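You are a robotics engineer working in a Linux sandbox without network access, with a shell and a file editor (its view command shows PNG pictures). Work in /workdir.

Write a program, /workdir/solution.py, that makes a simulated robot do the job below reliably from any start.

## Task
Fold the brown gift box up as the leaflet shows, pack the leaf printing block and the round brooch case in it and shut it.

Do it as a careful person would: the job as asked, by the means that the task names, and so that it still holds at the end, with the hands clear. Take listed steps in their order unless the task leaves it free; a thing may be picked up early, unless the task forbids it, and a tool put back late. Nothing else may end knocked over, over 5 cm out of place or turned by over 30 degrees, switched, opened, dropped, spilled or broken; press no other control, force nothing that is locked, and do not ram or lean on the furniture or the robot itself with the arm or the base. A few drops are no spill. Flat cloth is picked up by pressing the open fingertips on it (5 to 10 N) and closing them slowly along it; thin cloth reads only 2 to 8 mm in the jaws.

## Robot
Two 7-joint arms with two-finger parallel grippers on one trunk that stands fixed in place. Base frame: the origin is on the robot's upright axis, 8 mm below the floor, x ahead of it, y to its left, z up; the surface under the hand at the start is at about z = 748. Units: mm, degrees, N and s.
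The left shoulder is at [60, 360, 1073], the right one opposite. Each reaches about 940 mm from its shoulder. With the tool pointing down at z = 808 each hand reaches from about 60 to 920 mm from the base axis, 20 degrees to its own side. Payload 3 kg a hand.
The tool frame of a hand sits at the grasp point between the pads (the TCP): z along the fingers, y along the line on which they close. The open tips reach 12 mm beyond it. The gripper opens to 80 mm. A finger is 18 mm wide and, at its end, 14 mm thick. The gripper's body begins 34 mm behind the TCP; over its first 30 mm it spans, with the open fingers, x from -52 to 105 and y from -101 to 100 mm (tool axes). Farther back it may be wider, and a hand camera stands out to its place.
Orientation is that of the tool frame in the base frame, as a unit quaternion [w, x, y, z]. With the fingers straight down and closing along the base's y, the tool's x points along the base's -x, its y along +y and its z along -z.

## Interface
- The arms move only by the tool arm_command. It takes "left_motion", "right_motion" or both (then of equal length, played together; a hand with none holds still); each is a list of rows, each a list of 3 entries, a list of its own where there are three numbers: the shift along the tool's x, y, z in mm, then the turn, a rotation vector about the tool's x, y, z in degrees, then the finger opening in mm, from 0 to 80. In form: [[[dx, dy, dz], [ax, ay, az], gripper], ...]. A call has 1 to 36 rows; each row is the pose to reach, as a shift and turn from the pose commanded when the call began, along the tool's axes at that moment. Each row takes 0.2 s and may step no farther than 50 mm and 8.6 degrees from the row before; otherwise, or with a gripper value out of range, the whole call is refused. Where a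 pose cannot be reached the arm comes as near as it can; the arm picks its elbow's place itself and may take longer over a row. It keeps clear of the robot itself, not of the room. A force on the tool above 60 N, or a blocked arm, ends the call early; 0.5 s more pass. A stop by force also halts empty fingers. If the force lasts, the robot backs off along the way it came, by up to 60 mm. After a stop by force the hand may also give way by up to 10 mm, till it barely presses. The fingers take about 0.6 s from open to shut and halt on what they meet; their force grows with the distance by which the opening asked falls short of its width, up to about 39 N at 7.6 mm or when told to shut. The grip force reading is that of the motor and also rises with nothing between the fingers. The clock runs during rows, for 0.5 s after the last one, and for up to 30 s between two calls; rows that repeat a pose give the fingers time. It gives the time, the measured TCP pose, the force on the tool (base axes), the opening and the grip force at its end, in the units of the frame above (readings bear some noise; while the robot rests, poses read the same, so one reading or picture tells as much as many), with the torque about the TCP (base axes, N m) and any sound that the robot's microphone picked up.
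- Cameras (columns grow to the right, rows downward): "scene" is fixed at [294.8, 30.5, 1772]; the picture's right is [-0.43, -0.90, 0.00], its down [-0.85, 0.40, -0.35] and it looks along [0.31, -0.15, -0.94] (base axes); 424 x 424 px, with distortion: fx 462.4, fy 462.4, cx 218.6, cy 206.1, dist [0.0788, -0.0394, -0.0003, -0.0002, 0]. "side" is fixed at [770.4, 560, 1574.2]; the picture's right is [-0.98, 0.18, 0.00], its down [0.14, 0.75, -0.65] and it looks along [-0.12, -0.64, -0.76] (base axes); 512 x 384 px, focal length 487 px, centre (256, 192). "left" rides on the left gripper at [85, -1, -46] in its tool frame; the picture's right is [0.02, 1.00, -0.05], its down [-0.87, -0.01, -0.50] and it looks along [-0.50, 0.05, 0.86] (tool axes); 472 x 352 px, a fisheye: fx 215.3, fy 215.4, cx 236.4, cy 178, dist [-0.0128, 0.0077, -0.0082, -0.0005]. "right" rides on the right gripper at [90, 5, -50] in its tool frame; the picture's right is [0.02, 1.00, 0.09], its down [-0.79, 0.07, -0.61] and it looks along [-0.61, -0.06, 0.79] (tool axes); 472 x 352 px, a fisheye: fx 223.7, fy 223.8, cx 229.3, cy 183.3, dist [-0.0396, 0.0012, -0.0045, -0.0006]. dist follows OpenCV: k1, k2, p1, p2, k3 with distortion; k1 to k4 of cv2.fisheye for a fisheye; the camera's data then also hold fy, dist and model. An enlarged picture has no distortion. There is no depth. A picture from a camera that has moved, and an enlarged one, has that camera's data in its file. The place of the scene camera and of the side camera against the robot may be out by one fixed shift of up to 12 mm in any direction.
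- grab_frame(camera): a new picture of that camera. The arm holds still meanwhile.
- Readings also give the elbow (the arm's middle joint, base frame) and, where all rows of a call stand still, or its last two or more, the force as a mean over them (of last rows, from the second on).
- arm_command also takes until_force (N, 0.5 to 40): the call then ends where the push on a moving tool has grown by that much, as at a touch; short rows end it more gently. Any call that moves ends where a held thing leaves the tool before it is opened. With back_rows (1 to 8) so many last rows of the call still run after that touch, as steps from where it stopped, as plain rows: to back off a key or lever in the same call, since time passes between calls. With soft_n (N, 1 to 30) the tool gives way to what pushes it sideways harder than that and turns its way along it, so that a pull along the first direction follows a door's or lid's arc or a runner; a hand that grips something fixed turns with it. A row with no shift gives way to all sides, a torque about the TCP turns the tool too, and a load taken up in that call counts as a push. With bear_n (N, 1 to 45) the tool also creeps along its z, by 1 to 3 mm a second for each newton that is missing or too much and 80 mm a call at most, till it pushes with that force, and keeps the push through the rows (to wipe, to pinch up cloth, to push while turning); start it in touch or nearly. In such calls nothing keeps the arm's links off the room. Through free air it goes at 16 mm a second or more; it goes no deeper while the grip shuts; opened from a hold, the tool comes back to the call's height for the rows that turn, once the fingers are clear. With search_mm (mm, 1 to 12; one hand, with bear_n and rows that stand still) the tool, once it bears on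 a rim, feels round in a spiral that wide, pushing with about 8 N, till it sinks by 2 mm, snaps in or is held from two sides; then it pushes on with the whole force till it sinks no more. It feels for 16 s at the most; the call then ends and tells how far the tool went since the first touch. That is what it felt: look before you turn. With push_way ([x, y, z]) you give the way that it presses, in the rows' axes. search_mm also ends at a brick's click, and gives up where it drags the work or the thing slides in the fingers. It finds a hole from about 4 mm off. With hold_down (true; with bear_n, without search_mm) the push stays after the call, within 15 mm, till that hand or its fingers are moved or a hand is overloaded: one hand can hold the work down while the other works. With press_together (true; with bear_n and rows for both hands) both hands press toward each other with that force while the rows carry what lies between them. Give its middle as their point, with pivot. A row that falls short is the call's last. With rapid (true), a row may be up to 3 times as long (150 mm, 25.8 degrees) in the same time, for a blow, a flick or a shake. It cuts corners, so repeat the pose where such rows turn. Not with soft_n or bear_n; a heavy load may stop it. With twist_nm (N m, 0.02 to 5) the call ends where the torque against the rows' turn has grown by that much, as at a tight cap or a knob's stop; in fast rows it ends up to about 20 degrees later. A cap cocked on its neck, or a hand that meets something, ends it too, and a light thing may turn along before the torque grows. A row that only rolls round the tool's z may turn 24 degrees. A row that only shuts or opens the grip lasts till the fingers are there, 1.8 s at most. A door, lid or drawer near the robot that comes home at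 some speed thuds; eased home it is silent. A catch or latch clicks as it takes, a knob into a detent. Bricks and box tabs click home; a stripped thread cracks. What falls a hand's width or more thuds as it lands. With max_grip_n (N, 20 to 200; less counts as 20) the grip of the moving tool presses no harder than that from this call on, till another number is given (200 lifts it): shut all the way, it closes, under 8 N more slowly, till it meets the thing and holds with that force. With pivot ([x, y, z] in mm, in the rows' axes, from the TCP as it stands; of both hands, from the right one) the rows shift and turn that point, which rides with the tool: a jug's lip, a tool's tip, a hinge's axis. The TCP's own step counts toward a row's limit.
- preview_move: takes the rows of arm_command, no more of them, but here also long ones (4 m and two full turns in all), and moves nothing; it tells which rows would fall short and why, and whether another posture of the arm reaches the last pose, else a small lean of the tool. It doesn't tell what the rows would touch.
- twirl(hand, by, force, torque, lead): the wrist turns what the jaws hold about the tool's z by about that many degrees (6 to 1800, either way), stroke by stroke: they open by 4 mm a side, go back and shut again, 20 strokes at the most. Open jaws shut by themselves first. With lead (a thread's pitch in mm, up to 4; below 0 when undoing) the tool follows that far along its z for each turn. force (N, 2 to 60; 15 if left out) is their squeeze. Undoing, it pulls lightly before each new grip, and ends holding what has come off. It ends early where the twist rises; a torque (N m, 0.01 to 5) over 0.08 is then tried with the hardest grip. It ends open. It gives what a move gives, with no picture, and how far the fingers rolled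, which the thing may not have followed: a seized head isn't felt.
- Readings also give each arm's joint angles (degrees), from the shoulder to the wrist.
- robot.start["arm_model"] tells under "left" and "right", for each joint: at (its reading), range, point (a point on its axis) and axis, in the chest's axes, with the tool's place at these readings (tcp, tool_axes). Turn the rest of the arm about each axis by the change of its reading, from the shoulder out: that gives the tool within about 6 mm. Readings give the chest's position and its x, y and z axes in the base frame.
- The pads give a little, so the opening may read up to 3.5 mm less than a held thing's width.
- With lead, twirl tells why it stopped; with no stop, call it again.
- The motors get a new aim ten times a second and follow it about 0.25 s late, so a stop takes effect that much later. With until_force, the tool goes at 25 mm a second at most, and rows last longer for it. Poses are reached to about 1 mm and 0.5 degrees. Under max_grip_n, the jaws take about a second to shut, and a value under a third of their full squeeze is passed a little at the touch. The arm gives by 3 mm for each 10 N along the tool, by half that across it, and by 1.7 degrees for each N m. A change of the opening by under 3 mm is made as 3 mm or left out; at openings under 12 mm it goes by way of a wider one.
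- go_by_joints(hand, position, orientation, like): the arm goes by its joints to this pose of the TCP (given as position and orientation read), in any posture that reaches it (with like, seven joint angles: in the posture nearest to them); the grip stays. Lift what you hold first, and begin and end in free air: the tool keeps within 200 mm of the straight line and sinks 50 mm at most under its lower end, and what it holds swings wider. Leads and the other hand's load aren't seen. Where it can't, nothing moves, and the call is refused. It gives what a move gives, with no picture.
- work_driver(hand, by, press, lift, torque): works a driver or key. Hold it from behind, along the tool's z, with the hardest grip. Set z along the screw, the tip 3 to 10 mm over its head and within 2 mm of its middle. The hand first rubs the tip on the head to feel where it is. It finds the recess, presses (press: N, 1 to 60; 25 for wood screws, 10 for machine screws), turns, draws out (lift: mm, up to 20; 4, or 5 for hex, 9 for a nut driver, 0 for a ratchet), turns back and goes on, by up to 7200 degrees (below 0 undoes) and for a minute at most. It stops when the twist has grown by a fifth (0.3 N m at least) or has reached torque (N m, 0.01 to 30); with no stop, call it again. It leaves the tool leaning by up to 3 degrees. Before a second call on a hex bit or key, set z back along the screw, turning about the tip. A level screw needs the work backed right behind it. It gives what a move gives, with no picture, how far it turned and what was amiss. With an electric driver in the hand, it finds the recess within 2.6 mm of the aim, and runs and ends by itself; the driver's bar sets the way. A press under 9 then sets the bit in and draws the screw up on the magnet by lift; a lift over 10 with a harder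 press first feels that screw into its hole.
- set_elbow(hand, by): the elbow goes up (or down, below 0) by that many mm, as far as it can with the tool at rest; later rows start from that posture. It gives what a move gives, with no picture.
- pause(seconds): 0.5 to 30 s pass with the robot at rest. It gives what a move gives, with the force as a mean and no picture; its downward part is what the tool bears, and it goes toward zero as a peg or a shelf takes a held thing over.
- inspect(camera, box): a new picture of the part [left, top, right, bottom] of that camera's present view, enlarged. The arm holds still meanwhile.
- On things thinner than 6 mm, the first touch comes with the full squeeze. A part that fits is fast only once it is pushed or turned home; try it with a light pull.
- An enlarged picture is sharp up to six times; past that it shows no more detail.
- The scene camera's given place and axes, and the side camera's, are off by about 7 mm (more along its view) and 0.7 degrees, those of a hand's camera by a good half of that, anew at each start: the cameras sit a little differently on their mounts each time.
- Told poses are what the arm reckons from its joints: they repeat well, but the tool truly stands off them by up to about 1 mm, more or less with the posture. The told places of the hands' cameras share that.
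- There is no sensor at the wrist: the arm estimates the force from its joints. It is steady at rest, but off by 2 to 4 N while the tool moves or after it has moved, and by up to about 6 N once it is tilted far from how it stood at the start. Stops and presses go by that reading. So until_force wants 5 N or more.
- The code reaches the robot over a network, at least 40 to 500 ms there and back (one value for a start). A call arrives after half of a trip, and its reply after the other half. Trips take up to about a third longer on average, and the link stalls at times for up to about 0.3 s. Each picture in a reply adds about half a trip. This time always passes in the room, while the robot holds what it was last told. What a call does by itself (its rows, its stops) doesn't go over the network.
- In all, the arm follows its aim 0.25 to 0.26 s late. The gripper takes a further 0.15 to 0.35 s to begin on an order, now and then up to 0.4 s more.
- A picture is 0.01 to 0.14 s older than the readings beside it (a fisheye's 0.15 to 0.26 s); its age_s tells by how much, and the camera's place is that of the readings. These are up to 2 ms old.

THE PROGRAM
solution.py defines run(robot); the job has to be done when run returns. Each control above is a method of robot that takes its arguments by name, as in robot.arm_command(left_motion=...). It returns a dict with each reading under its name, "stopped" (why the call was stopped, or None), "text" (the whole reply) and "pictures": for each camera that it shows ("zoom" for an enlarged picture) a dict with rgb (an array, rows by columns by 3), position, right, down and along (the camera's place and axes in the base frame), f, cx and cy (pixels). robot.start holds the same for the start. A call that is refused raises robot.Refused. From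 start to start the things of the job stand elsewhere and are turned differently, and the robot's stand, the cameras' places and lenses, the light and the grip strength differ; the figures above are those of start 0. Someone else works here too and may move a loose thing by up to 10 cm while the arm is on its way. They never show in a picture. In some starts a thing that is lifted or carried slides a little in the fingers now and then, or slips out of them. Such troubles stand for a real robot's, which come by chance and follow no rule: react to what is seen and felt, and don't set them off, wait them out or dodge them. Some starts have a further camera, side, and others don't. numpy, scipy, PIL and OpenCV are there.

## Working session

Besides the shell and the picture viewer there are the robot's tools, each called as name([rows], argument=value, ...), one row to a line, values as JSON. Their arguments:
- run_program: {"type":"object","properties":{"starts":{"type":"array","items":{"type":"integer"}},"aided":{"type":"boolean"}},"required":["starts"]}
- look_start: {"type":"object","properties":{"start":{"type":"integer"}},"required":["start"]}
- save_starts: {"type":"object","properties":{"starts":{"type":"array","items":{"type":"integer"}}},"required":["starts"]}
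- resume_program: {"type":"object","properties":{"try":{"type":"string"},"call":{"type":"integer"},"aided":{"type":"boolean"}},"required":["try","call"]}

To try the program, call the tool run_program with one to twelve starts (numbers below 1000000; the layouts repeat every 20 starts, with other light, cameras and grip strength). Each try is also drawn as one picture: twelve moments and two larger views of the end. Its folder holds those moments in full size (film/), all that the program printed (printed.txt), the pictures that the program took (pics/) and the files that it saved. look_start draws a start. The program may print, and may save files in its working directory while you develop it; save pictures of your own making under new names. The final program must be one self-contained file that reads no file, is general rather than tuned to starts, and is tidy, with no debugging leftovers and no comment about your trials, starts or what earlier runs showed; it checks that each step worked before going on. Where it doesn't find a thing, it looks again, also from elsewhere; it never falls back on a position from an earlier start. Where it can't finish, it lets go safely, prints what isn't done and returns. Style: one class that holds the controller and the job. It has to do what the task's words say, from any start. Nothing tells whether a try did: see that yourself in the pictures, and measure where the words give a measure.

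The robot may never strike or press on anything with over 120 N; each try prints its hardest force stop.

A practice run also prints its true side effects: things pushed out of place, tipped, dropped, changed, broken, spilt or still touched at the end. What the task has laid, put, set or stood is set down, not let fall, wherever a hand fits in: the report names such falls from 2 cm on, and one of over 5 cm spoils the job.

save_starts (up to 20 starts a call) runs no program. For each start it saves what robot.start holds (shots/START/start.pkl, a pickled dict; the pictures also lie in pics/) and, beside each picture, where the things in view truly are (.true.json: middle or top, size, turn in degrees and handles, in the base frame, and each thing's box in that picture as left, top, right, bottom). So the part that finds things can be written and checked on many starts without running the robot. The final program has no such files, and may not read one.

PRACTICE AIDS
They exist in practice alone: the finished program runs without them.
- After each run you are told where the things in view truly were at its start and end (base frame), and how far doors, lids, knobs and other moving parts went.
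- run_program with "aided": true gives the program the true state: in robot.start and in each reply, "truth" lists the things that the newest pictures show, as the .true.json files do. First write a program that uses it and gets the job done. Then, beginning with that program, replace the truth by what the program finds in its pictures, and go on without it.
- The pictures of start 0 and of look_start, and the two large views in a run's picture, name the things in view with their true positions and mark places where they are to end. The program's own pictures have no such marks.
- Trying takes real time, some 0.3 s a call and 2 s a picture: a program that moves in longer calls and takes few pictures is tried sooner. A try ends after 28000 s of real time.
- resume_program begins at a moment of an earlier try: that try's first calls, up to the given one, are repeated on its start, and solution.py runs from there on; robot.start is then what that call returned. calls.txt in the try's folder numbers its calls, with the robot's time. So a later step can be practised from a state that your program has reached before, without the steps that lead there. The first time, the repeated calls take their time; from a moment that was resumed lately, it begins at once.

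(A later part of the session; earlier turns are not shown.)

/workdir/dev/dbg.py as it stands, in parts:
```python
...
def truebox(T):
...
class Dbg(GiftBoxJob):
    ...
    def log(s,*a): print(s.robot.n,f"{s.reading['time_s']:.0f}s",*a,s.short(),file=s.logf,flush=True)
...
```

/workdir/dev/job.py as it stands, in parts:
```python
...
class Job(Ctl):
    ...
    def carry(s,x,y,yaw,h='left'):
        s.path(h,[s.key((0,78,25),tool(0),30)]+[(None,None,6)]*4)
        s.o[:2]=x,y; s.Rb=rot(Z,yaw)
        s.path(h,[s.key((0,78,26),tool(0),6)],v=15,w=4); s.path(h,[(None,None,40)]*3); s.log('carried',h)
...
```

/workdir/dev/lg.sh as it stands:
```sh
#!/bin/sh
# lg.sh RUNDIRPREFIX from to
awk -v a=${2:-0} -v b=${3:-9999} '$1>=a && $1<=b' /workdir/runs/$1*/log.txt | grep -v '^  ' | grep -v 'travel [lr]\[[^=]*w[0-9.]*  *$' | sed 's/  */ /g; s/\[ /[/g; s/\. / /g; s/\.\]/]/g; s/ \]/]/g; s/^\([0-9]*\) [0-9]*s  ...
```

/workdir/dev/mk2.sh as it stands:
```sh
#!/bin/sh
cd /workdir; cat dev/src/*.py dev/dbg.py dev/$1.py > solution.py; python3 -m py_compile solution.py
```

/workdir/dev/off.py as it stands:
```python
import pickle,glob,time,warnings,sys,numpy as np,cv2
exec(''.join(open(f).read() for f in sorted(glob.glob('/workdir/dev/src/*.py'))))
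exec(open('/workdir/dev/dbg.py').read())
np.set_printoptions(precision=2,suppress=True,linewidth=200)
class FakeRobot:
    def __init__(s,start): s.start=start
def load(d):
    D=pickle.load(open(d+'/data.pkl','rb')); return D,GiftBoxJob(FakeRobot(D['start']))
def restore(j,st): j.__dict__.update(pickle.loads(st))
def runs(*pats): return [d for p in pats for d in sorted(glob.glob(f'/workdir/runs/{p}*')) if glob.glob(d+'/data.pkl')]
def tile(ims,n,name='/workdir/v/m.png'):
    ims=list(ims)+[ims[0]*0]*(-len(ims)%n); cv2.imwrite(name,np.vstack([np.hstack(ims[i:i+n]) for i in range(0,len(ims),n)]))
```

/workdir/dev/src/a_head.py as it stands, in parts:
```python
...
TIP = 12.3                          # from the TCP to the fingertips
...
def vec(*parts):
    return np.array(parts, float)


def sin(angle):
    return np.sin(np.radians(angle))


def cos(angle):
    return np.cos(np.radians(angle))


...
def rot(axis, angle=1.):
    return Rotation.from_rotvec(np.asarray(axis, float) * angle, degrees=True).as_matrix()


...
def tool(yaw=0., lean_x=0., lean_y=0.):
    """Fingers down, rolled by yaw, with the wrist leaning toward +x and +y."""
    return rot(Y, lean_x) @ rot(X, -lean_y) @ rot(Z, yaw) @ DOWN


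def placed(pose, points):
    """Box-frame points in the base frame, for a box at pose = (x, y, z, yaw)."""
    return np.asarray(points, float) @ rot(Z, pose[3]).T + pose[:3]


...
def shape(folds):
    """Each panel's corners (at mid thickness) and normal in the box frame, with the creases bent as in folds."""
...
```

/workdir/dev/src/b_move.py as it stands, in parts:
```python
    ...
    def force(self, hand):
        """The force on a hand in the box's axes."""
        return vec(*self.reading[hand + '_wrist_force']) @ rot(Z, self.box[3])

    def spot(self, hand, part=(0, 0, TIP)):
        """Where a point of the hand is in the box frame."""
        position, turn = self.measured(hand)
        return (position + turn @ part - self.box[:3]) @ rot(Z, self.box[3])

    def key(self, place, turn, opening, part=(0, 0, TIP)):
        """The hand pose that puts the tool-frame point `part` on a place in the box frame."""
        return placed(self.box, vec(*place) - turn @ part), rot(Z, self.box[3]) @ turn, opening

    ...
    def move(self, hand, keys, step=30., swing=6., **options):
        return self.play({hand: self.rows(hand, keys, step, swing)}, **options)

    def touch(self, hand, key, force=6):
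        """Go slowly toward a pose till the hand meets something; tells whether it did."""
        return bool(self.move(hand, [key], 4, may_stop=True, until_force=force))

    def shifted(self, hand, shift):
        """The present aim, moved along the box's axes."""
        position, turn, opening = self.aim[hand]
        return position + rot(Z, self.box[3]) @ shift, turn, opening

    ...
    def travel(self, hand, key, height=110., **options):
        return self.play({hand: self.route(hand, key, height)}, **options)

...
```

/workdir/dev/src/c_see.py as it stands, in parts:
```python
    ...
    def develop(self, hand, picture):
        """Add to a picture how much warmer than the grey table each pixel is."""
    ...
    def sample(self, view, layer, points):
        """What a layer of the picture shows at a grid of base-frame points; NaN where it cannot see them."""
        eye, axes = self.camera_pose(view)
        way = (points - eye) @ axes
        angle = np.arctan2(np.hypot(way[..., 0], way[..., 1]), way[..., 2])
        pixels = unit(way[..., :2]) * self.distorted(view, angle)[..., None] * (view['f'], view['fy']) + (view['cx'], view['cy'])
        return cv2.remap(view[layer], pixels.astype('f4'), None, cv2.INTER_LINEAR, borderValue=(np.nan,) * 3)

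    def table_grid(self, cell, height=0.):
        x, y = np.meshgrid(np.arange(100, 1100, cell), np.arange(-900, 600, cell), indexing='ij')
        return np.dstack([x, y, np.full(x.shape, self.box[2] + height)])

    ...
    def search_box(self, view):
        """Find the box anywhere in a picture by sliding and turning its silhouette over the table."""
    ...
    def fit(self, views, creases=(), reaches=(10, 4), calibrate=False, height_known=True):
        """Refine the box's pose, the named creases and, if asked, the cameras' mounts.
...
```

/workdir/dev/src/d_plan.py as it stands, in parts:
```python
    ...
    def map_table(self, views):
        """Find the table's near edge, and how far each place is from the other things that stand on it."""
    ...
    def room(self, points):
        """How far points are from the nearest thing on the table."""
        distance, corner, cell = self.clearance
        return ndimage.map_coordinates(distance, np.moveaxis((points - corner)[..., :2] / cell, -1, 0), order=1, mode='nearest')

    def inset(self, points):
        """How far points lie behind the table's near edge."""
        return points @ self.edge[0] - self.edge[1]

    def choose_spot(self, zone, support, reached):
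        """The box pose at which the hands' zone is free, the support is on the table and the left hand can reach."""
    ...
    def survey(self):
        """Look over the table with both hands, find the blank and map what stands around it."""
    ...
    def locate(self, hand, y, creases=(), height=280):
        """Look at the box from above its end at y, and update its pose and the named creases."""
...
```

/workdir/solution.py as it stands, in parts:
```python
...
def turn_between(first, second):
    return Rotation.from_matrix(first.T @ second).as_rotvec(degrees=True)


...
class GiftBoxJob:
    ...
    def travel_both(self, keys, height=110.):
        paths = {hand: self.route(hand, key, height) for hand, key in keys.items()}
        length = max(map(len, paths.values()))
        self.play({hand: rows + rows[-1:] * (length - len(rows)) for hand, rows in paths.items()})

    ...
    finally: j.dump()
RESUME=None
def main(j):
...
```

```bash
cd /workdir; dev/lg.sh 033_start26 9 32; echo; dev/lg.sh 033_start33 9; echo; dev/lg.sh 033_start35 36 75; cat > dev/t2.py <<'E'
exec(open('/workdir/dev/off.py').read())
warnings.simplefilter('ignore')
TRAY=([(0,290),(40,290),(120,230),(185,190),(185,-190),(130,-300),(0,-335)],[(138,-45)],(0,65))
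LID=([(0,130),(120,120),(140,0),(185,-215),(185,-290),(110,-400),(110,-520),(0,-520)],[(125,-255)],(0,-145))
def draw(j,vs,extra=()):
    G=j.table_grid(3); im=np.nanmean([j.sample(v,'colour',G) for v in vs],axis=0); im=np.nan_to_num(im)[:,:,::-1].clip(0,255).astype('u1').copy()
    im[np.abs(j.room(G))<3.5]=(0,0,255); im[np.abs(j.inset(G))<2]=(0,255,0)
    for pose,col,z in extra:
        cv2.polylines(im,[np.round((placed(pose,shape({})['floor'][0])-G[0,0])[:,1::-1]/3).astype('i4')],True,col)
        cv2.polylines(im,[np.round((placed(pose,[(s*x,y,0) for x,y in z[0]])-G[0,0])[:,1::-1]/3).astype('i4') for s in (1,-1)],False,col)
    return im[30:300,30:470]
ims=[]
for d in runs(*sys.argv[1:]):
    D,j=load(d); vs=[j.develop(w['hand'],w['pic']) for w in D['views'][:4]]
    j.search_box(vs[1]); j.fit(vs,reaches=(16,8,4),height_known=False,calibrate=True); j.map_table(vs)
    a=j.choose_spot(*TRAY); b=j.choose_spot(*LID)
    print(d[-8:],a.round()[[0,1,3]],b.round()[[0,1,3]],round(j.inset(a[:3])),[round(float(j.room(placed(p,[(s*x,y,0) for x,y in z[0] for s in (1,-1)])).min())) for p,z in ((a,TRAY),(b,LID))],[round(np.linalg.norm(placed(p,(*z[2],0))[:2]-(60,360))) for p,z in ((a,TRAY),(b,LID))])
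    ims.append(draw(j,vs,[(a,(255,0,0),TRAY),(b,(0,128,0),LID)]))
tile(ims,min(4,len(ims)))
E
python3 dev/t2.py 033
```

```text
10 10s FIT survey [712.4 -277.3 725 -40] err [1.8 -6.3 -5 0.1] all=0.91 {} {'lid': 0.3} err[1.8 -6.3 -5 0.1]
12 touch r[0.3 -105.8 7.9] F[-2 2 0] w79.9 
13 18s slide_blank r[0.6 -105.9 2.9] F[-2 -3 9] w79.9 err[1.8 -6.3 -0.1 0]
14 26s slide_blank r[-159.2 -293.1 3.1] F[-6 -4 7] w79.9 err[-28 288.1 -0.2 55]
15 34s slide_blank r[-27.7 -137.3 3.2] F[-7 -5 9] w79.9 err[-61 185.8 -0.2 52.6]
16 36s slide_blank r[-1.3 -106.2 3.1] F[-3 -5 6] w79.9 err[-64.6 171.2 -0.2 53.4]
17 37s slide_blank r[-1.6 -105.6 25.1] F[-1 -1 -2] w79.9 
18 touch r[-1.4 -105.7 3.3] F[-1 -0 -0] w79.9 
21 43s FIT slide_blank/locate [636.6 60.6 729.8 18.9] err [-62 171.8 -0.2 54.3] all=0.06 {} {'inner': 0.2, 'lid': 0.0, 'flap': 0.1, ('side', 1): 0.0, ('wing', 1): 0.1, ('ear', 1, 1): 0.0, ('ear', 1, -
21 43s FIT slide_blank/locate [700.9 -110 729.8 -35.4] err [2.3 1.1 -0.2 -0] all=0.74 {} {('side', 1): 0.0} err[2.3 1.1 -0.2 -0]
23 touch r[0.5 -106.1 3] F[-1 -2 1] w79.9 
24 50s slide_blank r[0.5 -106 2.9] F[-2 -6 10] w79.7 
25 58s slide_blank r[-153.8 -247.9 3.4] F[-5 -4 8] w79.9 err[-1.1 194.3 -0.3 45.6]
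26 66s slide_blank r[-18.9 -123.6 3.2] F[-5 -5 8] w79.9 err[-19 148 -0.3 46.9]
27 68s slide_blank r[-0.7 -107.1 3.2] F[-6 -6 10] w79.9 err[-20.2 144.3 -0.3 46.9]
28 69s slide_blank r[-0.1 -105.6 25.3] F[-2 1 -2] w79.9 
29 touch r[-0 -105.6 3.3] F[1 1 0] w79.9 
32 75s FIT slide_blank/locate [633.4 60.2 729.7 18.8] err [-20.8 144.4 -0.3 47.8] all=0.06 {} {'inner': 0.0, 'lid': 0.2, 'flap': 0.3, ('side', 1): 0.1, ('wing', 1): 0.0, ('ear', 1, 1): 0.0, ('ear', 1,
32 75s FIT slide_blank/locate [655.7 -82.1 729.7 -28.5] err [1.5 2.1 -0.3 0.4] all=0.92 {} {} err[1.5 2.1 -0.3 0.4]

10 11s FIT survey [370.9 -325.4 724.5 1.3] err [-0.1 -1.4 -6.5 0.3] all=0.99 {} {} err[-0.1 -1.4 -6.5 0.3]
12 touch r[0 -105.5 9.7] F[0 -0 -1] w79.9 
13 20s slide_blank r[0.2 -105.6 2.5] F[-1 4 11] w79.9 err[-0.3 -1.2 0.2 0]
14 26s slide_blank r[-566.7 -260.5 2.9] F[2 1 0] w79.9 stops so far: 1, the hardest at 60 N | stopped in row 21 (right hand): the force on the tool passed its limit at 60 N (the readings are from afte
15 27s slide_blank r[-567.2 -261 27.2] F[1 1 -1] w79.9 stops so far: 1, the hardest at 60 N 
16 touch r[-566.4 -261.4 3.2] F[-0 0 1] w79.9 stops so far: 1, the hardest at 60 N 
17 locate/travel r[-105.5 -175.3 245.7] F[-0 2 -1] w79.9 right hand out of reach, approached as far as the arm can: row 15 (row 15: the arm is stretched; short by 22.0 mm and 1.0 degrees) | stops so f
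17 34s Traceback (most recent call last):

48 92s FIT calibrate_cameras [494.3 -154.1 744.7 3.5] err [-0.5 -1.3 -0.3 -0] all=1.00 {} {'front': 0.4} err[-0.5 -1.3 -0.3 -0]
50 hold l[1.1 54.3 5.2] F[-0 2 20] w80.1 err[-1.9 1.1 -0.3 0.1]
53 102s FIT fold_sides/locate [496.2 -156.9 744.7 3.4] err [-0.4 -1.4 -0.3 0.1] all=0.81 {} {'inner': 0.0, ('ear', 1, 1): 0.4, ('ear', -1, 1): 0.5} err[-0.4 -1.4 -0.3 0.1]
55 lift_walls/lift_wall r[83.1 -37.3 5.3] F[4 -0 -1] w80.1 Ls=2 err[1.8 -1.3 -0.3 0.5]
56 lift_walls/lift_wall r[61.2 -36 41.5] F[0 -0 -0] w80.1 Ls=0 err[0.3 -1.4 -0.3 0.1]
57 lift_walls/lift_wall r[86.3 -36.5 46.6] F[-0 1 0] w80.1 
59 lift_walls/lift_wall r[-83.7 -36 4.2] F[-6 -1 5] w80.1 err[-1.2 -1.9 -0.3 -0.4]
60 lift_walls/lift_wall r[-62.2 -35.9 41.4] F[0 1 -2] w80.1 
61 lift_walls/lift_wall r[-87.1 -36 47.1] F[1 -1 1] w80.1 
64 126s FIT fold_sides/lift_walls/locate [496.8 -156.4 744.7 3.5] err [-0.4 -1.3 -0.3 -0] all=0.82 {('side', 1): -1, ('side', -1): 0} {'inner': 0.0, ('ear', 1, 1): 0.5, ('ear', -1, 1): 0.5} 
66 lift_walls/lift_wall r[82.1 -37.9 4.2] F[8 -1 -0] w80.1 err[2.5 -0.8 -0.3 0.7]
67 lift_walls/lift_wall r[60.6 -35.9 40.8] F[1 -0 -1] w80.1 err[0.9 -0.9 -0.3 0.2]
68 lift_walls/lift_wall r[86.1 -36.6 46.4] F[-1 0 -0] w80.1 
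70 lift_walls/lift_wall r[-84 -36.5 4.1] F[-8 -5 10] w80.1 err[-0.8 -1.4 -0.3 -0.2]
71 lift_walls/lift_wall r[-61.9 -35.2 40.6] F[-1 1 -2] w80.1 
72 lift_walls/lift_wall r[-86.7 -35.4 47.1] F[-0 -0 -2] w80.1 
75 150s FIT fold_sides/lift_walls/locate [497.2 -156.4 744.7 3.6] err [-0.2 -1.4 -0.3 -0.2] all=0.81 {('side', 1): -1, ('side', -1): -1} {'inner': 0.0, ('ear', 1, 1): 0.5, ('ear', -1, 1): 0.4} 
_start26 [634.  60.  18.] [520.   0.  21.] 163 [13, 26] [603, 712]
_start33 [844. 114.  21.] [ 310. -150.   21.] 93 [-71, 10] [783, 713]
_start35 [ 496. -156.    3.] [484. -18.   0.] 161 [35, 39] [625, 673]
```

View /workdir/v/m.png

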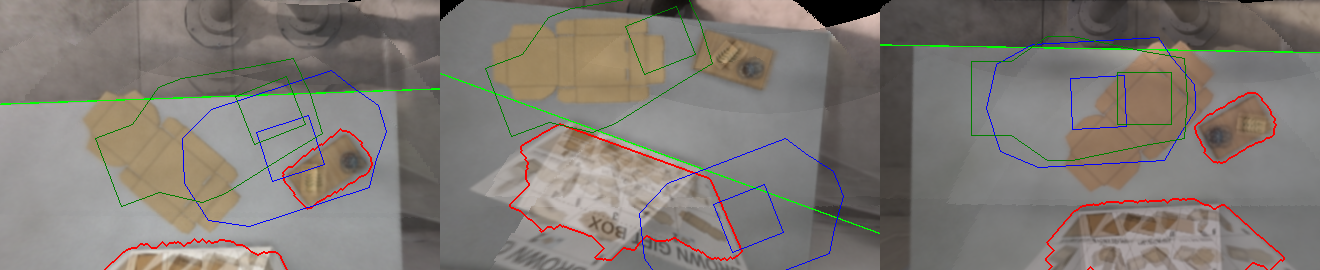

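```bash
cd /workdir
cat > dev/m3.py <<'E'
RESUME=('033_start35',53)
def main(j):
    def trial(side,push,lean,tilt,sink):
        turn = tool(90, tilt * side, -lean); dz0=14*sin(max(tilt,0))
        def at(angle, push, dz=0.):
            x, z = 76.5 + (49.5 - push) * cos(angle) + .9 * sin(angle), .9+dz0 + (49.5 - push) * sin(angle) - .9 * cos(angle)
            return j.key((side * x, -45, z + dz), turn, 80, (9, -40 * side, TIP))
        def rep(t):
            tb=truebox(j.robot.T); p=j.spot('right',(9,-40*side,TIP)); w=(placed(j.box,p)-tb[:3])@rot(Z,tb[3])
            j.log('REP',t,'pad',p[[0,2]],'rel',round(w[0],1),'F',j.force('right').round()[[0,2]],'FL',j.force('left').round()[[0,2]],'a',j.robot.T['left side' if side>0 else 'right side']['now'])
        j.log('REP ---',side,push,lean,tilt,sink)
        j.travel('right', at(0, -7, 4),60)
        j.move('right', [at(0, -7, sink), at(0, 0, sink)], 2.5); rep('0')
        j.move('right', [at(0, push, sink)], 2.5); rep('push')
        for a in (1,3,5,8,11):
            j.move('right', [at(a, push)]); rep(a)
        j.move('right', [at(11, -8)], 8)
    trial(-1,5,15,2.5,-1); trial(-1,10,15,2.5,-1); trial(-1,10,3,0,-1); trial(1,10,15,2.5,-1)
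E
dev/mk2.sh m3
```

```text
(no output)
```

resume_program(try="033_start35", call=53, aided=true)

```text
start 35: the program ran to its end; ended at 148 s after 37 calls; force stops 0; side effects: gift box is still touched; picture: runs/034_start35/film.png
truly, at the start (base frame, mm): brown gift box middle [494.0, 13.0, 746.0], turned -134.0 degrees; leaf printing block middle [563.0, 298.0, 766.0], turned 80.0 degrees; brown gift box inside top [495.0, 12.0, 748.0], turned -134.0 degrees; round brooch case middle [595.0, 192.0, 765.0], turned -64.0 degrees; brown gift box back wall middle [570.0, -62.0, 746.0], turned to -0.0 degrees (shut 90.0, open 0.0); brown gift box right back ear middle [499.0, -133.0, 746.0], turned to 0.0 degrees (shut 90.0, open 0.0); brown gift box lid middle [642.0, -132.0, 746.0], turned to 0.0 degrees (shut 90.0, open 0.0); brown gift box right lid wing middle [580.0, -199.0, 746.0], turned to 0.0 degrees (shut 90.0, open 0.0); brown gift box right side middle [423.0, -59.0, 746.0], turned to -0.0 degrees (shut 90.0, open 0.0); brown gift box left back ear middle [640.0, 11.0, 746.0], turned to 0.0 degrees (shut 90.0, open 0.0); brown gift box left lid wing middle [708.0, -70.0, 746.0], turned to 0.0 degrees (shut 90.0, open 0.0); brown gift box left side middle [565.0, 85.0, 746.0], turned to -0.0 degrees (shut 90.0, open 0.0); goods board middle [572.0, 255.0, 751.0], turned 30.0 degrees; brown gift box lid flap middle [711.0, -200.0, 746.0], turned to 0.0 degrees (shut 90.0, open 0.0); brown gift box front wall middle [418.0, 87.0, 746.0], turned to -0.0 degrees (shut 90.0, open 0.0); brown gift box right front ear middle [346.0, 16.0, 746.0], turned to -0.0 degrees (shut 90.0, open 0.0)
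truly, at the end (base frame, mm): brown gift box middle [503.0, -150.0, 746.0], turned -171.0 degrees; leaf printing block middle [563.0, 298.0, 766.0], turned 80.0 degrees; brown gift box inside top [503.0, -152.0, 748.0], turned -171.0 degrees; round brooch case middle [595.0, 192.0, 765.0], turned -64.0 degrees; brown gift box front wall middle [485.0, -45.0, 746.0], turned to 0.0 degrees (shut 90.0, open 0.0); brown gift box left back ear middle [620.0, -238.0, 746.0], turned to 0.0 degrees (shut 90.0, open 0.0); brown gift box left side middle [603.0, -133.0, 746.0], turned to 0.0 degrees (shut 90.0, open 0.0); brown gift box wall top middle [481.0, -18.0, 746.0], turned to -0.0 degrees (shut 90.0, open 0.0); brown gift box back wall middle [520.0, -255.0, 746.0], turned to 0.0 degrees (shut 90.0, open 0.0); brown gift box inner wall middle [476.0, 9.0, 746.0], turned to -0.0 degrees (shut 90.0, open 0.0); brown gift box right front ear middle [386.0, -61.0, 747.0], turned to 0.0 degrees (shut 90.0, open 0.0); brown gift box right side middle [403.0, -167.0, 747.0], turned to 0.3 degrees (shut 90.0, open 0.0); brown gift box left front ear middle [585.0, -27.0, 746.0], turned to 0.0 degrees (shut 90.0, open 0.0); brown gift box left lid wing middle [627.0, -343.0, 746.0], turned to 0.0 degrees (shut 90.0, open 0.0); brown gift box lid middle [537.0, -354.0, 746.0], turned to -0.0 degrees (shut 90.0, open 0.0); brown gift box right back ear middle [421.0, -271.0, 747.0], turned to 0.0 degrees (shut 90.0, open 0.0)
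truly, parts that move: brown gift box back wall turns from 90 (shut) to 0 (open) degrees: -0 at the start, -0 to -0 on the way, 0 at the end; brown gift box right back ear turns from 90 (shut) to 0 (open) degrees: 0 at the start, 0 to 0 on the way, 0 at the end; brown gift box lid turns from 90 (shut) to 0 (open) degrees: 0 at the start, 0 to 0 on the way, -0 at the end; brown gift box right lid wing turns from 90 (shut) to 0 (open) degrees: 0 at the start, 0 to 0 on the way, 0 at the end; brown gift box right side turns from 90 (shut) to 0 (open) degrees: -0 at the start, -0 to 8.5 on the way, 0.3 at the end; brown gift box left back ear turns from 90 (shut) to 0 (open) degrees: 0 at the start, 0 to 0 on the way, 0 at the end; brown gift box left lid wing turns from 90 (shut) to 0 (open) degrees: 0 at the start, 0 to 0 on the way, 0 at the end; brown gift box left side turns from 90 (shut) to 0 (open) degrees: -0 at the start, -0 to -0 on the way, 0 at the end
```

```bash
cd /workdir && grep REP runs/034*/log.txt | cut -d' ' -f4- | sed 's/  */ /g; s/err.*//'
```

```text
--- -1 5 15 2.5 -1 
0 pad [-127.8 0.6] rel -128.1 F [-4. 6.] FL [ 0. 19.] a 0.0 
push pad [-124. 0.6] rel -125.2 F [-7. 6.] FL [ 2. 19.] a -0.0 
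1 pad [-122.7 0.4] rel -125.0 F [-6. 0.] FL [ 3. 19.] a 0.2 
3 pad [-122.6 2.8] rel -125.3 F [-3. -1.] FL [ 3. 19.] a 2.5 
5 pad [-122.7 4.2] rel -125.4 F [-3. -2.] FL [ 4. 19.] a 4.0 
8 pad [-122.7 6.2] rel -125.4 F [-5. -1.] FL [ 3. 19.] a 4.9 
11 pad [-120.9 9.7] rel -122.7 F [-1. -1.] FL [ 2. 19.] a 0.8 
--- -1 10 15 2.5 -1 
0 pad [-127.2 0.5] rel -128.2 F [-1. 1.] FL [ 2. 19.] a 0.8 
push pad [-119.9 0.3] rel -125.1 F [-7. 3.] FL [ 6. 18.] a 0.6 
1 pad [-119.9 0.4] rel -125.3 F [-8. 1.] FL [ 7. 18.] a 0.7 
3 pad [-119. 1.9] rel -125.2 F [-5. -3.] FL [ 7. 18.] a 2.1 
5 pad [-118.9 2.9] rel -125.1 F [-5. -3.] FL [ 7. 18.] a 3.5 
8 pad [-118.2 4.7] rel -124.6 F [-5. -4.] FL [ 7. 18.] a 5.5 
11 pad [-117.8 7.2] rel -124.4 F [-6. -4.] FL [ 7. 18.] a 8.5 
--- -1 10 3 0 -1 
0 pad [-127.7 1.5] rel -135.8 F [-6. 8.] FL [ 6. 17.] a 0.3 
push pad [-117.2 1.6] rel -133.7 F [-6. 9.] FL [ 8. 17.] a 0.3 
1 pad [-115.9 2.1] rel -131.2 F [-1. 4.] FL [ 6. 18.] a 0.3 
3 pad [-116.2 2.6] rel -130.6 F [1. 1.] FL [ 4. 19.] a 0.3 
5 pad [-116.2 3.9] rel -130.2 F [1. 0.] FL [ 4. 19.] a 0.3 
8 pad [-116.3 6. ] rel -130.1 F [1. 0.] FL [ 4. 18.] a 0.3 
11 pad [-115.4 8. ] rel -129.3 F [ 0. -1.] FL [ 4. 19.] a 0.3 
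--- 1 10 15 2.5 -1 
0 pad [128.1 3. ] rel 115.3 F [4. 5.] FL [ 0. 20.] a -0.0 
push pad [118.4 3. ] rel 106.5 F [4. 4.] FL [-0. 20.] a -0.0 
1 pad [116.5 3.5] rel 104.6 F [2. 2.] FL [-1. 20.] a -0.0 
3 pad [116. 3.7] rel 103.9 F [1. 0.] FL [-0. 20.] a -0.0 
5 pad [115.4 4.4] rel 102.7 F [ 0. -1.] FL [ 0. 21.] a 0.0 
8 pad [115. 6.7] rel 102.3 F [-0. -2.] FL [ 1. 20.] a 0.0 
11 pad [114.8 9.1] rel 102.1 F [-1. -1.] FL [ 1. 20.] a 0.0 
```

```bash
cd /workdir
cat > dev/m4.py <<'E'
def lift1(j,side,y,crease=76.5,width=49.5,press=12):
    def at(angle,g,gap=0.,dz=0.,give=0.):
        out,z=width*cos(angle)+gap,1.5+width*sin(angle)
        tilt=np.degrees(np.arcsin((z-4.5)/(g+14)))
        p,_,_=j.key((side*(crease+out),y,z+dz),tool(90,-side*tilt),g,(0,-side*g/2,TIP-1.5))
        return p,rot(Z,j.box[3])@tool(90,-side*(tilt+give)),g
    def rep(t): j.log('REP',t,'F',j.force('right').round(),'M',(vec(*j.reading['right_wrist_torque'])@rot(Z,j.box[3]))[1].round(1),'w',j.reading['right_width'],j.reading['right_finger_force'],'B',j.spot('right',(0,-side*j.reading['right_width']/2,TIP))[[0,2]])
    j.travel('right',at(0,80,5,5),60)
    j.move('right',[at(0,80,5,-2),at(0,74,-1,-2)],3); j.move('right',[at(0,74,-1,-press)],3); rep('press')
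    j.move('right',[at(0,71,-1,-press)]*3); rep('close')
    for a,g in ((6,68),(14,68),(20,65),(30,62),(38,59),(45,56),(52,53)):
        j.move('right',[at(a,g,-1,-press,1)],3,1.5); rep(a)
    j.move('right',[at(52,80,25,4)],6); rep('rest')
def main(j):
    j.survey(); h='right'
    at=lambda y,z: j.key((0,y,z),tool(90),80)
    j.travel(h,at(0,30),150); j.touch(h,at(0,-25)); j.box[2]+=j.spot(h)[2]-3
    j.move(h,[at(0,-3)],3); j.box[2]+=j.spot(h)[2]-3; b0=truebox(j.robot.T)
    for y in (0,-6,-12,-18,-24):
        j.move(h,[at(y,-3)],3); j.log('REP drag',y,j.spot(h),j.force(h).round(),(truebox(j.robot.T)-b0)[:2])
    j.locate(h,-230,height=330)
    lift1(j,-1,0)
    j.move(h,[j.shifted(h,80*Z)])
E
dev/mk2.sh m4
```

```text
(no output)
```

run_program(starts=[26,33,35], aided=true)

```text
start 26: the program ran to its end; ended at 48 s after 34 calls; force stops 0; side effects: none; picture: runs/035_start26/film.png
truly, at the start (base frame, mm): brown gift box middle [711.0, -271.0, 732.0], turned 140.0 degrees; leaf printing block middle [716.0, 124.0, 750.0], turned 177.0 degrees; brown gift box inside top [710.0, -272.0, 733.0], turned 140.0 degrees; round brooch case middle [665.0, 235.0, 751.0], turned -112.0 degrees; goods board middle [694.0, 171.0, 736.0], turned -145.0 degrees; brown gift box right back ear middle [565.0, -287.0, 732.0], turned to 0.0 degrees (shut 90.0, open 0.0); brown gift box right lid wing middle [506.0, -373.0, 732.0], turned to 0.0 degrees (shut 90.0, open 0.0); brown gift box back wall middle [642.0, -352.0, 732.0], turned to -0.0 degrees (shut 90.0, open 0.0); brown gift box lid middle [577.0, -429.0, 732.0], turned to 0.0 degrees (shut 90.0, open 0.0); brown gift box left lid wing middle [645.0, -490.0, 732.0], turned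 to 0.0 degrees (shut 90.0, open 0.0); brown gift box right side middle [633.0, -206.0, 732.0], turned to -0.0 degrees (shut 90.0, open 0.0); brown gift box lid flap middle [515.0, -503.0, 732.0], turned to 0.0 degrees (shut 90.0, open 0.0); brown gift box left back ear middle [720.0, -417.0, 732.0], turned to 0.0 degrees (shut 90.0, open 0.0); brown gift box left side middle [788.0, -336.0, 732.0], turned to -0.0 degrees (shut 90.0, open 0.0); brown gift box right front ear middle [703.0, -124.0, 732.0], turned to -0.0 degrees (shut 90.0, open 0.0); brown gift box front wall middle [779.0, -190.0, 732.0], turned to -0.0 degrees (shut 90.0, open 0.0)
truly, at the end (base frame, mm): brown gift box middle [711.0, -292.0, 732.0], turned 139.0 degrees; leaf printing block middle [716.0, 124.0, 750.0], turned 177.0 degrees; brown gift box inside top [710.0, -293.0, 733.0], turned 139.0 degrees; round brooch case middle [665.0, 235.0, 751.0], turned -112.0 degrees; brown gift box right side middle [635.0, -225.0, 732.0], turned to 0.1 degrees (shut 90.0, open 0.0); brown gift box right back ear middle [565.0, -305.0, 732.0], turned to 0.1 degrees (shut 90.0, open 0.0); brown gift box right front ear middle [706.0, -145.0, 732.0], turned to 0.0 degrees (shut 90.0, open 0.0); brown gift box back wall middle [641.0, -372.0, 732.0], turned to 0.0 degrees (shut 90.0, open 0.0); brown gift box front wall middle [781.0, -212.0, 732.0], turned to 0.3 degrees (shut 90.0, open 0.0); brown gift box wall top middle [799.0, -191.0, 732.0], turned to -0.0 degrees (shut 90.0, open 0.0); brown gift box inner wall middle [818.0, -170.0, 732.0], turned to -0.0 degrees (shut 90.0, open 0.0); brown gift box left side middle [787.0, -359.0, 732.0], turned to 0.0 degrees (shut 90.0, open 0.0);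 brown gift box right lid wing middle [504.0, -390.0, 732.0], turned to 0.0 degrees (shut 90.0, open 0.0); brown gift box left back ear middle [717.0, -438.0, 732.0], turned to 0.0 degrees (shut 90.0, open 0.0); brown gift box left front ear middle [858.0, -278.0, 732.0], turned to 0.0 degrees (shut 90.0, open 0.0); brown gift box lid middle [574.0, -448.0, 732.0], turned to -0.0 degrees (shut 90.0, open 0.0)
truly, parts that move: brown gift box right back ear turns from 90 (shut) to 0 (open) degrees: 0 at the start, 0 to 0.1 on the way, 0.1 at the end; brown gift box right lid wing turns from 90 (shut) to 0 (open) degrees: 0 at the start, 0 to 0 on the way, 0 at the end; brown gift box back wall turns from 90 (shut) to 0 (open) degrees: -0 at the start, -0 to -0 on the way, 0 at the end; brown gift box lid turns from 90 (shut) to 0 (open) degrees: 0 at the start, 0 to 0 on the way, -0 at the end; brown gift box left lid wing turns from 90 (shut) to 0 (open) degrees: 0 at the start, 0 to 0 on the way, 0 at the end; brown gift box right side turns from 90 (shut) to 0 (open) degrees: -0 at the start, -0 to 10.6 on the way, 0.1 at the end; brown gift box lid flap turns from 90 (shut) to 0 (open) degrees: 0 at the start, 0 to 0 on the way, 0 at the end; brown gift box left back ear turns from 90 (shut) to 0 (open) degrees: 0 at the start, 0 to 0 on the way, 0 at the end

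start 33: the program ran to its end; ended at 34 s after 22 calls; force stops 0; side effects: none; picture: runs/035_start33/film.png
truly, at the start (base frame, mm): brown gift box middle [371.0, -324.0, 733.0], turned -179.0 degrees; leaf printing block middle [357.0, 49.0, 752.0], turned 138.0 degrees; brown gift box inside top [371.0, -326.0, 734.0], turned -179.0 degrees; round brooch case middle [401.0, 109.0, 752.0], turned 23.0 degrees; goods board middle [370.0, 67.0, 737.0], turned 163.0 degrees; brown gift box left back ear middle [474.0, -428.0, 733.0], turned to 0.0 degrees (shut 90.0, open 0.0); brown gift box back wall middle [374.0, -430.0, 733.0], turned to -0.0 degrees (shut 90.0, open 0.0); brown gift box left lid wing middle [467.0, -533.0, 733.0], turned to 0.0 degrees (shut 90.0, open 0.0); brown gift box lid middle [376.0, -531.0, 733.0], turned to 0.0 degrees (shut 90.0, open 0.0); brown gift box left side middle [472.0, -322.0, 733.0], turned to -0.0 degrees (shut 90.0, open 0.0); brown gift box right back ear middle [273.0, -432.0, 733.0], turned to 0.0 degrees (shut 90.0, open 0.0); brown gift box right lid wing middle [285.0, -536.0, 733.0], turned to 0.0 degrees (shut 90.0, open 0.0); brown gift box lid flap middle [378.0, -628.0, 733.0], turned to 0.0 degrees (shut 90.0, open 0.0); brown gift box inner wall middle [368.0, -162.0, 733.0], turned to 0.0 degrees (shut 90.0, open 0.0); brown gift box right side middle [270.0, -326.0, 733.0], turned to -0.0 degrees (shut 90.0, open 0.0); brown gift box left front ear middle [470.0, -215.0, 733.0], turned to -0.0 degrees (shut 90.0, open 0.0)
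truly, at the end (base frame, mm): brown gift box middle [372.0, -345.0, 733.0], turned -179.0 degrees; leaf printing block middle [357.0, 49.0, 752.0], turned 138.0 degrees; brown gift box inside top [372.0, -347.0, 734.0], turned -179.0 degrees; round brooch case middle [401.0, 109.0, 752.0], turned 23.0 degrees; brown gift box right side middle [271.0, -348.0, 733.0], turned to 0.0 degrees (shut 90.0, open 0.0); brown gift box right back ear middle [274.0, -453.0, 733.0], turned to 0.0 degrees (shut 90.0, open 0.0); brown gift box back wall middle [375.0, -451.0, 733.0], turned to -0.0 degrees (shut 90.0, open 0.0); brown gift box right lid wing middle [286.0, -558.0, 733.0], turned to 0.0 degrees (shut 90.0, open 0.0); brown gift box left side middle [473.0, -343.0, 733.0], turned to 0.0 degrees (shut 90.0, open 0.0); brown gift box right front ear middle [268.0, -240.0, 733.0], turned to 0.0 degrees (shut 90.0, open 0.0); brown gift box left back ear middle [476.0, -448.0, 733.0], turned to 0.0 degrees (shut 90.0, open 0.0); brown gift box lid middle [377.0, -552.0, 733.0], turned to 0.0 degrees (shut 90.0, open 0.0); brown gift box front wall middle [369.0, -239.0, 733.0], turned to 0.0 degrees (shut 90.0, open 0.0); brown gift box wall top middle [369.0, -211.0, 733.0], turned to -0.0 degrees (shut 90.0, open 0.0); brown gift box left lid wing middle [468.0, -553.0, 733.0], turned to 0.0 degrees (shut 90.0, open 0.0); brown gift box inner wall middle [368.0, -183.0, 733.0], turned to -0.0 degrees (shut 90.0, open 0.0)
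truly, parts that move: brown gift box left back ear turns from 90 (shut) to 0 (open) degrees: 0 at the start, 0 to 0 on the way, 0 at the end; brown gift box back wall turns from 90 (shut) to 0 (open) degrees: -0 at the start, -0 to -0 on the way, -0 at the end; brown gift box left lid wing turns from 90 (shut) to 0 (open) degrees: 0 at the start, 0 to 0 on the way, 0 at the end; brown gift box lid turns from 90 (shut) to 0 (open) degrees: 0 at the start, 0 to 0 on the way, 0 at the end; brown gift box left side turns from 90 (shut) to 0 (open) degrees: -0 at the start, -0 to -0 on the way, 0 at the end; brown gift box right back ear turns from 90 (shut) to 0 (open) degrees: 0 at the start, 0 to 0 on the way, 0 at the end; brown gift box right lid wing turns from 90 (shut) to 0 (open) degrees: 0 at the start, 0 to 0 on the way, 0 at the end; brown gift box lid flap turns from 90 (shut) to 0 (open) degrees: 0 at the start, 0 to 0 on the way, 0 at the end
EXC 22 RuntimeError('the right arm cannot reach its place')

start 35: the program ran to its end; ended at 55 s after 34 calls; force stops 0; side effects: none; picture: runs/035_start35/film.png
truly, at the start (base frame, mm): brown gift box middle [494.0, 13.0, 746.0], turned -134.0 degrees; leaf printing block middle [563.0, 298.0, 766.0], turned 80.0 degrees; brown gift box inside top [495.0, 12.0, 748.0], turned -134.0 degrees; round brooch case middle [595.0, 192.0, 765.0], turned -64.0 degrees; brown gift box back wall middle [570.0, -62.0, 746.0], turned to -0.0 degrees (shut 90.0, open 0.0); brown gift box right back ear middle [499.0, -133.0, 746.0], turned to 0.0 degrees (shut 90.0, open 0.0); brown gift box lid middle [642.0, -132.0, 746.0], turned to 0.0 degrees (shut 90.0, open 0.0); brown gift box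 right lid wing middle [580.0, -199.0, 746.0], turned to 0.0 degrees (shut 90.0, open 0.0); brown gift box right side middle [423.0, -59.0, 746.0], turned to -0.0 degrees (shut 90.0, open 0.0); brown gift box left back ear middle [640.0, 11.0, 746.0], turned to 0.0 degrees (shut 90.0, open 0.0); brown gift box left lid wing middle [708.0, -70.0, 746.0], turned to 0.0 degrees (shut 90.0, open 0.0); brown gift box left side middle [565.0, 85.0, 746.0], turned to -0.0 degrees (shut 90.0, open 0.0); goods board middle [572.0, 255.0, 751.0], turned 30.0 degrees; brown gift box lid flap middle [711.0, -200.0, 746.0], turned to 0.0 degrees (shut 90.0, open 0.0); brown gift box front wall middle [418.0, 87.0, 746.0], turned to -0.0 degrees (shut 90.0, open 0.0); brown gift box right front ear middle [346.0, 16.0, 746.0], turned to -0.0 degrees (shut 90.0, open 0.0)
truly, at the end (base frame, mm): brown gift box middle [515.0, 1.0, 746.0], turned -134.0 degrees; leaf printing block middle [563.0, 298.0, 766.0], turned 80.0 degrees; brown gift box inside top [516.0, 0.0, 748.0], turned -134.0 degrees; round brooch case middle [595.0, 192.0, 765.0], turned -64.0 degrees; brown gift box right side middle [445.0, -70.0, 755.0], turned to 21.2 degrees (shut 90.0, open 0.0); brown gift box right back ear middle [521.0, -144.0, 755.0], turned to 0.0 degrees (shut 90.0, open 0.0); brown gift box right front ear middle [369.0, 5.0, 755.0], turned to 0.0 degrees (shut 90.0, open 0.0); brown gift box back wall middle [591.0, -74.0, 746.0], turned to -0.0 degrees (shut 90.0, open 0.0); brown gift box front wall middle [439.0, 75.0, 746.0], turned to 0.0 degrees (shut 90.0, open 0.0); brown gift box wall top middle [419.0, 95.0, 746.0], turned to -0.0 degrees (shut 90.0, open 0.0); brown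 gift box inner wall middle [400.0, 114.0, 746.0], turned to -0.0 degrees (shut 90.0, open 0.0); brown gift box left side middle [586.0, 73.0, 746.0], turned to 0.0 degrees (shut 90.0, open 0.0); brown gift box right lid wing middle [602.0, -211.0, 746.0], turned to 0.0 degrees (shut 90.0, open 0.0); brown gift box left back ear middle [661.0, -1.0, 746.0], turned to 0.0 degrees (shut 90.0, open 0.0); brown gift box left front ear middle [509.0, 148.0, 746.0], turned to 0.0 degrees (shut 90.0, open 0.0); brown gift box lid middle [663.0, -144.0, 746.0], turned to 0.0 degrees (shut 90.0, open 0.0)
truly, parts that move: brown gift box back wall turns from 90 (shut) to 0 (open) degrees: -0 at the start, -0 to -0 on the way, -0 at the end; brown gift box right back ear turns from 90 (shut) to 0 (open) degrees: 0 at the start, 0 to 0 on the way, 0 at the end; brown gift box lid turns from 90 (shut) to 0 (open) degrees: 0 at the start, 0 to 0 on the way, 0 at the end; brown gift box right lid wing turns from 90 (shut) to 0 (open) degrees: 0 at the start, 0 to 0 on the way, 0 at the end; brown gift box right side turns from 90 (shut) to 0 (open) degrees: -0 at the start, -0 to 50.9 on the way, 21.2 at the end; brown gift box left back ear turns from 90 (shut) to 0 (open) degrees: 0 at the start, 0 to 0 on the way, 0 at the end; brown gift box left lid wing turns from 90 (shut) to 0 (open) degrees: 0 at the start, 0 to 0 on the way, 0 at the end; brown gift box left side turns from 90 (shut) to 0 (open) degrees: -0 at the start, -0 to -0 on the way, 0 at the end
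```

```bash
cd /workdir && grep -h 'REP\|reach\|stop' runs/035*/log.txt | grep -v touch | cut -d' ' -f4- | sed 's/  */ /g; s/\[ /[/g; s/\. / /g' | cut -c1-170
```

```text
drag 0 [0.5 0.4 3 ] [-2 -4 12.] [0 0.] 
drag -6 [0.1 -2.1 3.4] [-2 5 9.] [-1.1 -1.2] 
drag -12 [0.1 -8.1 3.1] [-1 5 9.] [-4 -4.3] 
drag -18 [0.1 -13.8 3.1] [-2 5 8.] [-6.7 -7.6] 
drag -24 [0.4 -20.4 3.1] [-3 6 6.] [-9.3 -11.2] 
press F [-8 -10 26.] M 0.2 w 74.0 0.1 B [-125.3 0.7] 
close F [-5 -8 25.] M 0.1 w 72.7 6.6 B [-124.6 0.7] 
6 F [-3 -5 20.] M -1.1 w 72.2 14.7 B [-124.3 3.6] 
14 F [-3 -6 18.] M -0.9 w 71.6 13.9 B [-123.3 9.7] 
20 F [-7 -8 20.] M -0.5 w 63.9 0.0 B [-121.9 14.4] 
30 F [-8 -6 19.] M -0.7 w 61.2 0.1 B [-117.5 22.1] 
38 F [-6 -5 19.] M -0.7 w 56.9 0.1 B [-111.5 27.4] 
45 F [-3 -2 21.] M -0.6 w 56.7 0.1 B [-108.9 32.5] 
52 F [-0 -3 18.] M -0.6 w 51.7 0.0 B [-102.1 36 ] 
rest F [-0 -0 -1.] M 0.1 w 79.6 0.1 B [-131.8 43.2] 
drag 0 [0.1 0.5 3 ] [-3 6 17.] [0 0.] 
drag -6 [0.6 -4 3.1] [0 11 16.] [0.4 -3.7] 
drag -12 [0.4 -9.7 3.1] [-3 12 18.] [0.5 -9 ] 
drag -18 [0.2 -15.9 2.8] [-2 10 21.] [0.6 -14.7] 
drag -24 [0.3 -21.5 3 ] [-2 11 19.] [1 -19.8] 
r[-55.7 -49 141 ] F[-1 1 -2.] w79.9 right hand out of reach, approached as far as the arm can: row 6 (row 6: joint 2, 4 at its end (1 is at the shoulder); short by 34.0 m
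 raise RuntimeError(stopped)
arm cannot reach its place
drag 0 [1.2 0.3 3 ] [-1 0 14.] [0 0.] 
drag -6 [1.4 -5.6 3.2] [1 2 12.] [4.5 -4 ] 
drag -12 [1.3 -10.7 3.1] [0 2 14.] [8 -7.7] 
drag -18 [1.5 -16.8 3.2] [-0 2 13.] [12.8 -11.7] 
drag -24 [1.6 -23.5 3.1] [1 2 12.] [17.4 -16.1] 
press F [-8 -1 32.] M 0.5 w 75.3 2.5 B [-124.1 0.9] 
close F [-4 -2 31.] M 0.8 w 73.5 5.1 B [-124.1 0.8] 
6 F [1 -1 24.] M -0.8 w 73.2 10.5 B [-122 3.2] 
14 F [-0 -2 22.] M -1.0 w 72.9 8.9 B [-121.6 9 ] 
20 F [0 -0 20.] M -0.9 w 70.8 11.2 B [-120.4 13.8] 
30 F [-0 2 23.] M -0.9 w 67.8 11.7 B [-116.9 22.8] 
38 F [-1 1 25.] M -0.7 w 64.5 12.9 B [-113 29.6] 
45 F [-1 -1 26.] M -0.6 w 60.9 10.7 B [-108.6 34.7] 
52 F [-1 -1 31.] M -0.4 w 57.0 8.3 B [-103.4 39.1] 
rest F [2 -1 0.] M 0.3 w 80.1 0.0 B [-132.7 43.5] 
```

```bash
cd /workdir
cat > dev/m5.py <<'E'
def main(j):
    j.box=vec(480,-200,745,0)
    j.travel_both({'left':j.key((0,150,150),tool(-90,0,15),80),'right':j.key((0,-150,150),tool(90,0,-15),80)},150)
    def pv(keys):
        m={}
        for h,ks in keys.items():
            p,R,_=j.aim[h]; m[h+'_motion']=[[((k[0]-p)@R).tolist(),turn_between(R,k[1]).tolist(),80.] for k in ks]
        return j.robot.preview_move(**m)['text']
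    def brief(t):
        if 'short by' not in t: return 'ok'
        return ('ARM' if 'other arm' in t else 'self' if 'meet' in t else 'lim')+re.findall(r'short by ([\d.]+)',t)[-1]
    j.box=vec(0,0,745,0); first=True
    for nm,R in (('thin15',tool(90,0,-15)),('vert',tool(90)),('vert0',tool(0))):
        for z in (0,30,70,110,200,260):
            o=[]
            for r in (200,):
                t=pv({'right':[j.key((460,-360,z),R,80),j.key((60+r,-360,z),R,80)]}); o.append(brief(t))
                if first: j.log('REP',t[:400].replace('\n','|')); first=False
            j.log('REP min',nm,z,o)
    for bx,by in ((425,-320),(430,-130),(620,-240),(520,-200)):
        j.box=vec(bx,by,745,0)
        for ll,lr,yl in ((15,15,50),(20,20,50),(10,20,-20)):
            o=[]
            for x in (86,0,-86):
                L=j.key((0,yl,3),tool(-90,0,ll),80,(9,0,TIP))
                o.append(brief(pv({'left':[L,L],'right':[j.key((x,yl-d,0),tool(90,0,-lr),80,(9,0,TIP)) for d in (200,0)]})))
            j.log('REP sep',bx,by,ll,lr,o)
    print({k:[(q['range']) for q in v['joints']] if 'joints' in v else list(v) for k,v in j.robot.start['arm_model'].items() if k=='right'})
E
dev/mk2.sh m5; sed -i 's/^RESUME=None/RESUME=("035_start33",10)/' solution.py
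```

```text
(no output)
```

resume_program(try="035_start33", call=10)

```text
start 33: the program ran to its end; ended at 30 s after 56 calls; force stops 0; side effects: none; picture: runs/036_start33/film.png
truly, at the start (base frame, mm): brown gift box middle [371.0, -324.0, 733.0], turned -179.0 degrees; leaf printing block middle [357.0, 49.0, 752.0], turned 138.0 degrees; brown gift box inside top [371.0, -326.0, 734.0], turned -179.0 degrees; round brooch case middle [401.0, 109.0, 752.0], turned 23.0 degrees; goods board middle [370.0, 67.0, 737.0], turned 163.0 degrees; brown gift box left back ear middle [474.0, -428.0, 733.0], turned to 0.0 degrees (shut 90.0, open 0.0); brown gift box back wall middle [374.0, -430.0, 733.0], turned to -0.0 degrees (shut 90.0, open 0.0); brown gift box left lid wing middle [467.0, -533.0, 733.0], turned to 0.0 degrees (shut 90.0, open 0.0); brown gift box lid middle [376.0, -531.0, 733.0], turned to 0.0 degrees (shut 90.0, open 0.0); brown gift box left side middle [472.0, -322.0, 733.0], turned to -0.0 degrees (shut 90.0, open 0.0); brown gift box right back ear middle [273.0, -432.0, 733.0], turned to 0.0 degrees (shut 90.0, open 0.0); brown gift box right lid wing middle [285.0, -536.0, 733.0], turned to 0.0 degrees (shut 90.0, open 0.0); brown gift box lid flap middle [378.0, -628.0, 733.0], turned to 0.0 degrees (shut 90.0, open 0.0); brown gift box inner wall middle [368.0, -162.0, 733.0], turned to 0.0 degrees (shut 90.0, open 0.0); brown gift box right side middle [270.0, -326.0, 733.0], turned to -0.0 degrees (shut 90.0, open 0.0); brown gift box left front ear middle [470.0, -215.0, 733.0], turned to -0.0 degrees (shut 90.0, open 0.0)
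truly, at the end (base frame, mm): brown gift box middle [371.0, -324.0, 733.0], turned -179.0 degrees; leaf printing block middle [357.0, 49.0, 752.0], turned 138.0 degrees; brown gift box inside top [371.0, -326.0, 734.0], turned -179.0 degrees; round brooch case middle [401.0, 109.0, 752.0], turned 23.0 degrees; brown gift box left side middle [472.0, -322.0, 733.0], turned to -0.0 degrees (shut 90.0, open 0.0); brown gift box left back ear middle [474.0, -428.0, 733.0], turned to 0.0 degrees (shut 90.0, open 0.0); brown gift box back wall middle [374.0, -430.0, 733.0], turned to -0.0 degrees (shut 90.0, open 0.0); brown gift box left front ear middle [470.0, -215.0, 733.0], turned to -0.0 degrees (shut 90.0, open 0.0); goods board middle [370.0, 67.0, 737.0], turned 163.0 degrees; brown gift box inner wall middle [368.0, -162.0, 733.0], turned to 0.0 degrees (shut 90.0, open 0.0); brown gift box front wall middle [369.0, -218.0, 733.0], turned to -0.0 degrees (shut 90.0, open 0.0); brown gift box left lid wing middle [467.0, -533.0, 733.0], turned to 0.0 degrees (shut 90.0, open 0.0); brown gift box wall top middle [368.0, -190.0, 733.0], turned to -0.0 degrees (shut 90.0, open 0.0); gift box leaflet middle [713.0, -255.0, 864.0], turned -110.0 degrees; brown gift box lid middle [376.0, -531.0, 733.0], turned to 0.0 degrees (shut 90.0, open 0.0); brown gift box right side middle [270.0, -326.0, 733.0], turned to -0.0 degrees (shut 90.0, open 0.0)
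truly, parts that move: brown gift box left back ear turns from 90 (shut) to 0 (open) degrees: 0 at the start, 0 to 0 on the way, 0 at the end; brown gift box back wall turns from 90 (shut) to 0 (open) degrees: -0 at the start, -0 to -0 on the way, -0 at the end; brown gift box left lid wing turns from 90 (shut) to 0 (open) degrees: 0 at the start, 0 to 0 on the way, 0 at the end; brown gift box lid turns from 90 (shut) to 0 (open) degrees: 0 at the start, 0 to 0 on the way, 0 at the end; brown gift box left side turns from 90 (shut) to 0 (open) degrees: -0 at the start, -0 to -0 on the way, -0 at the end; brown gift box right back ear turns from 90 (shut) to 0 (open) degrees: 0 at the start, 0 to 0 on the way, 0 at the end; brown gift box right lid wing turns from 90 (shut) to 0 (open) degrees: 0 at the start, 0 to 0 on the way, 0 at the end; brown gift box lid flap turns from 90 (shut) to 0 (open) degrees: 0 at the start, 0 to 0 on the way, 0 at the end
{'right': ['at', 'range', 'point', 'axis', 'slides', 'tcp', 'tool_axes']}
```

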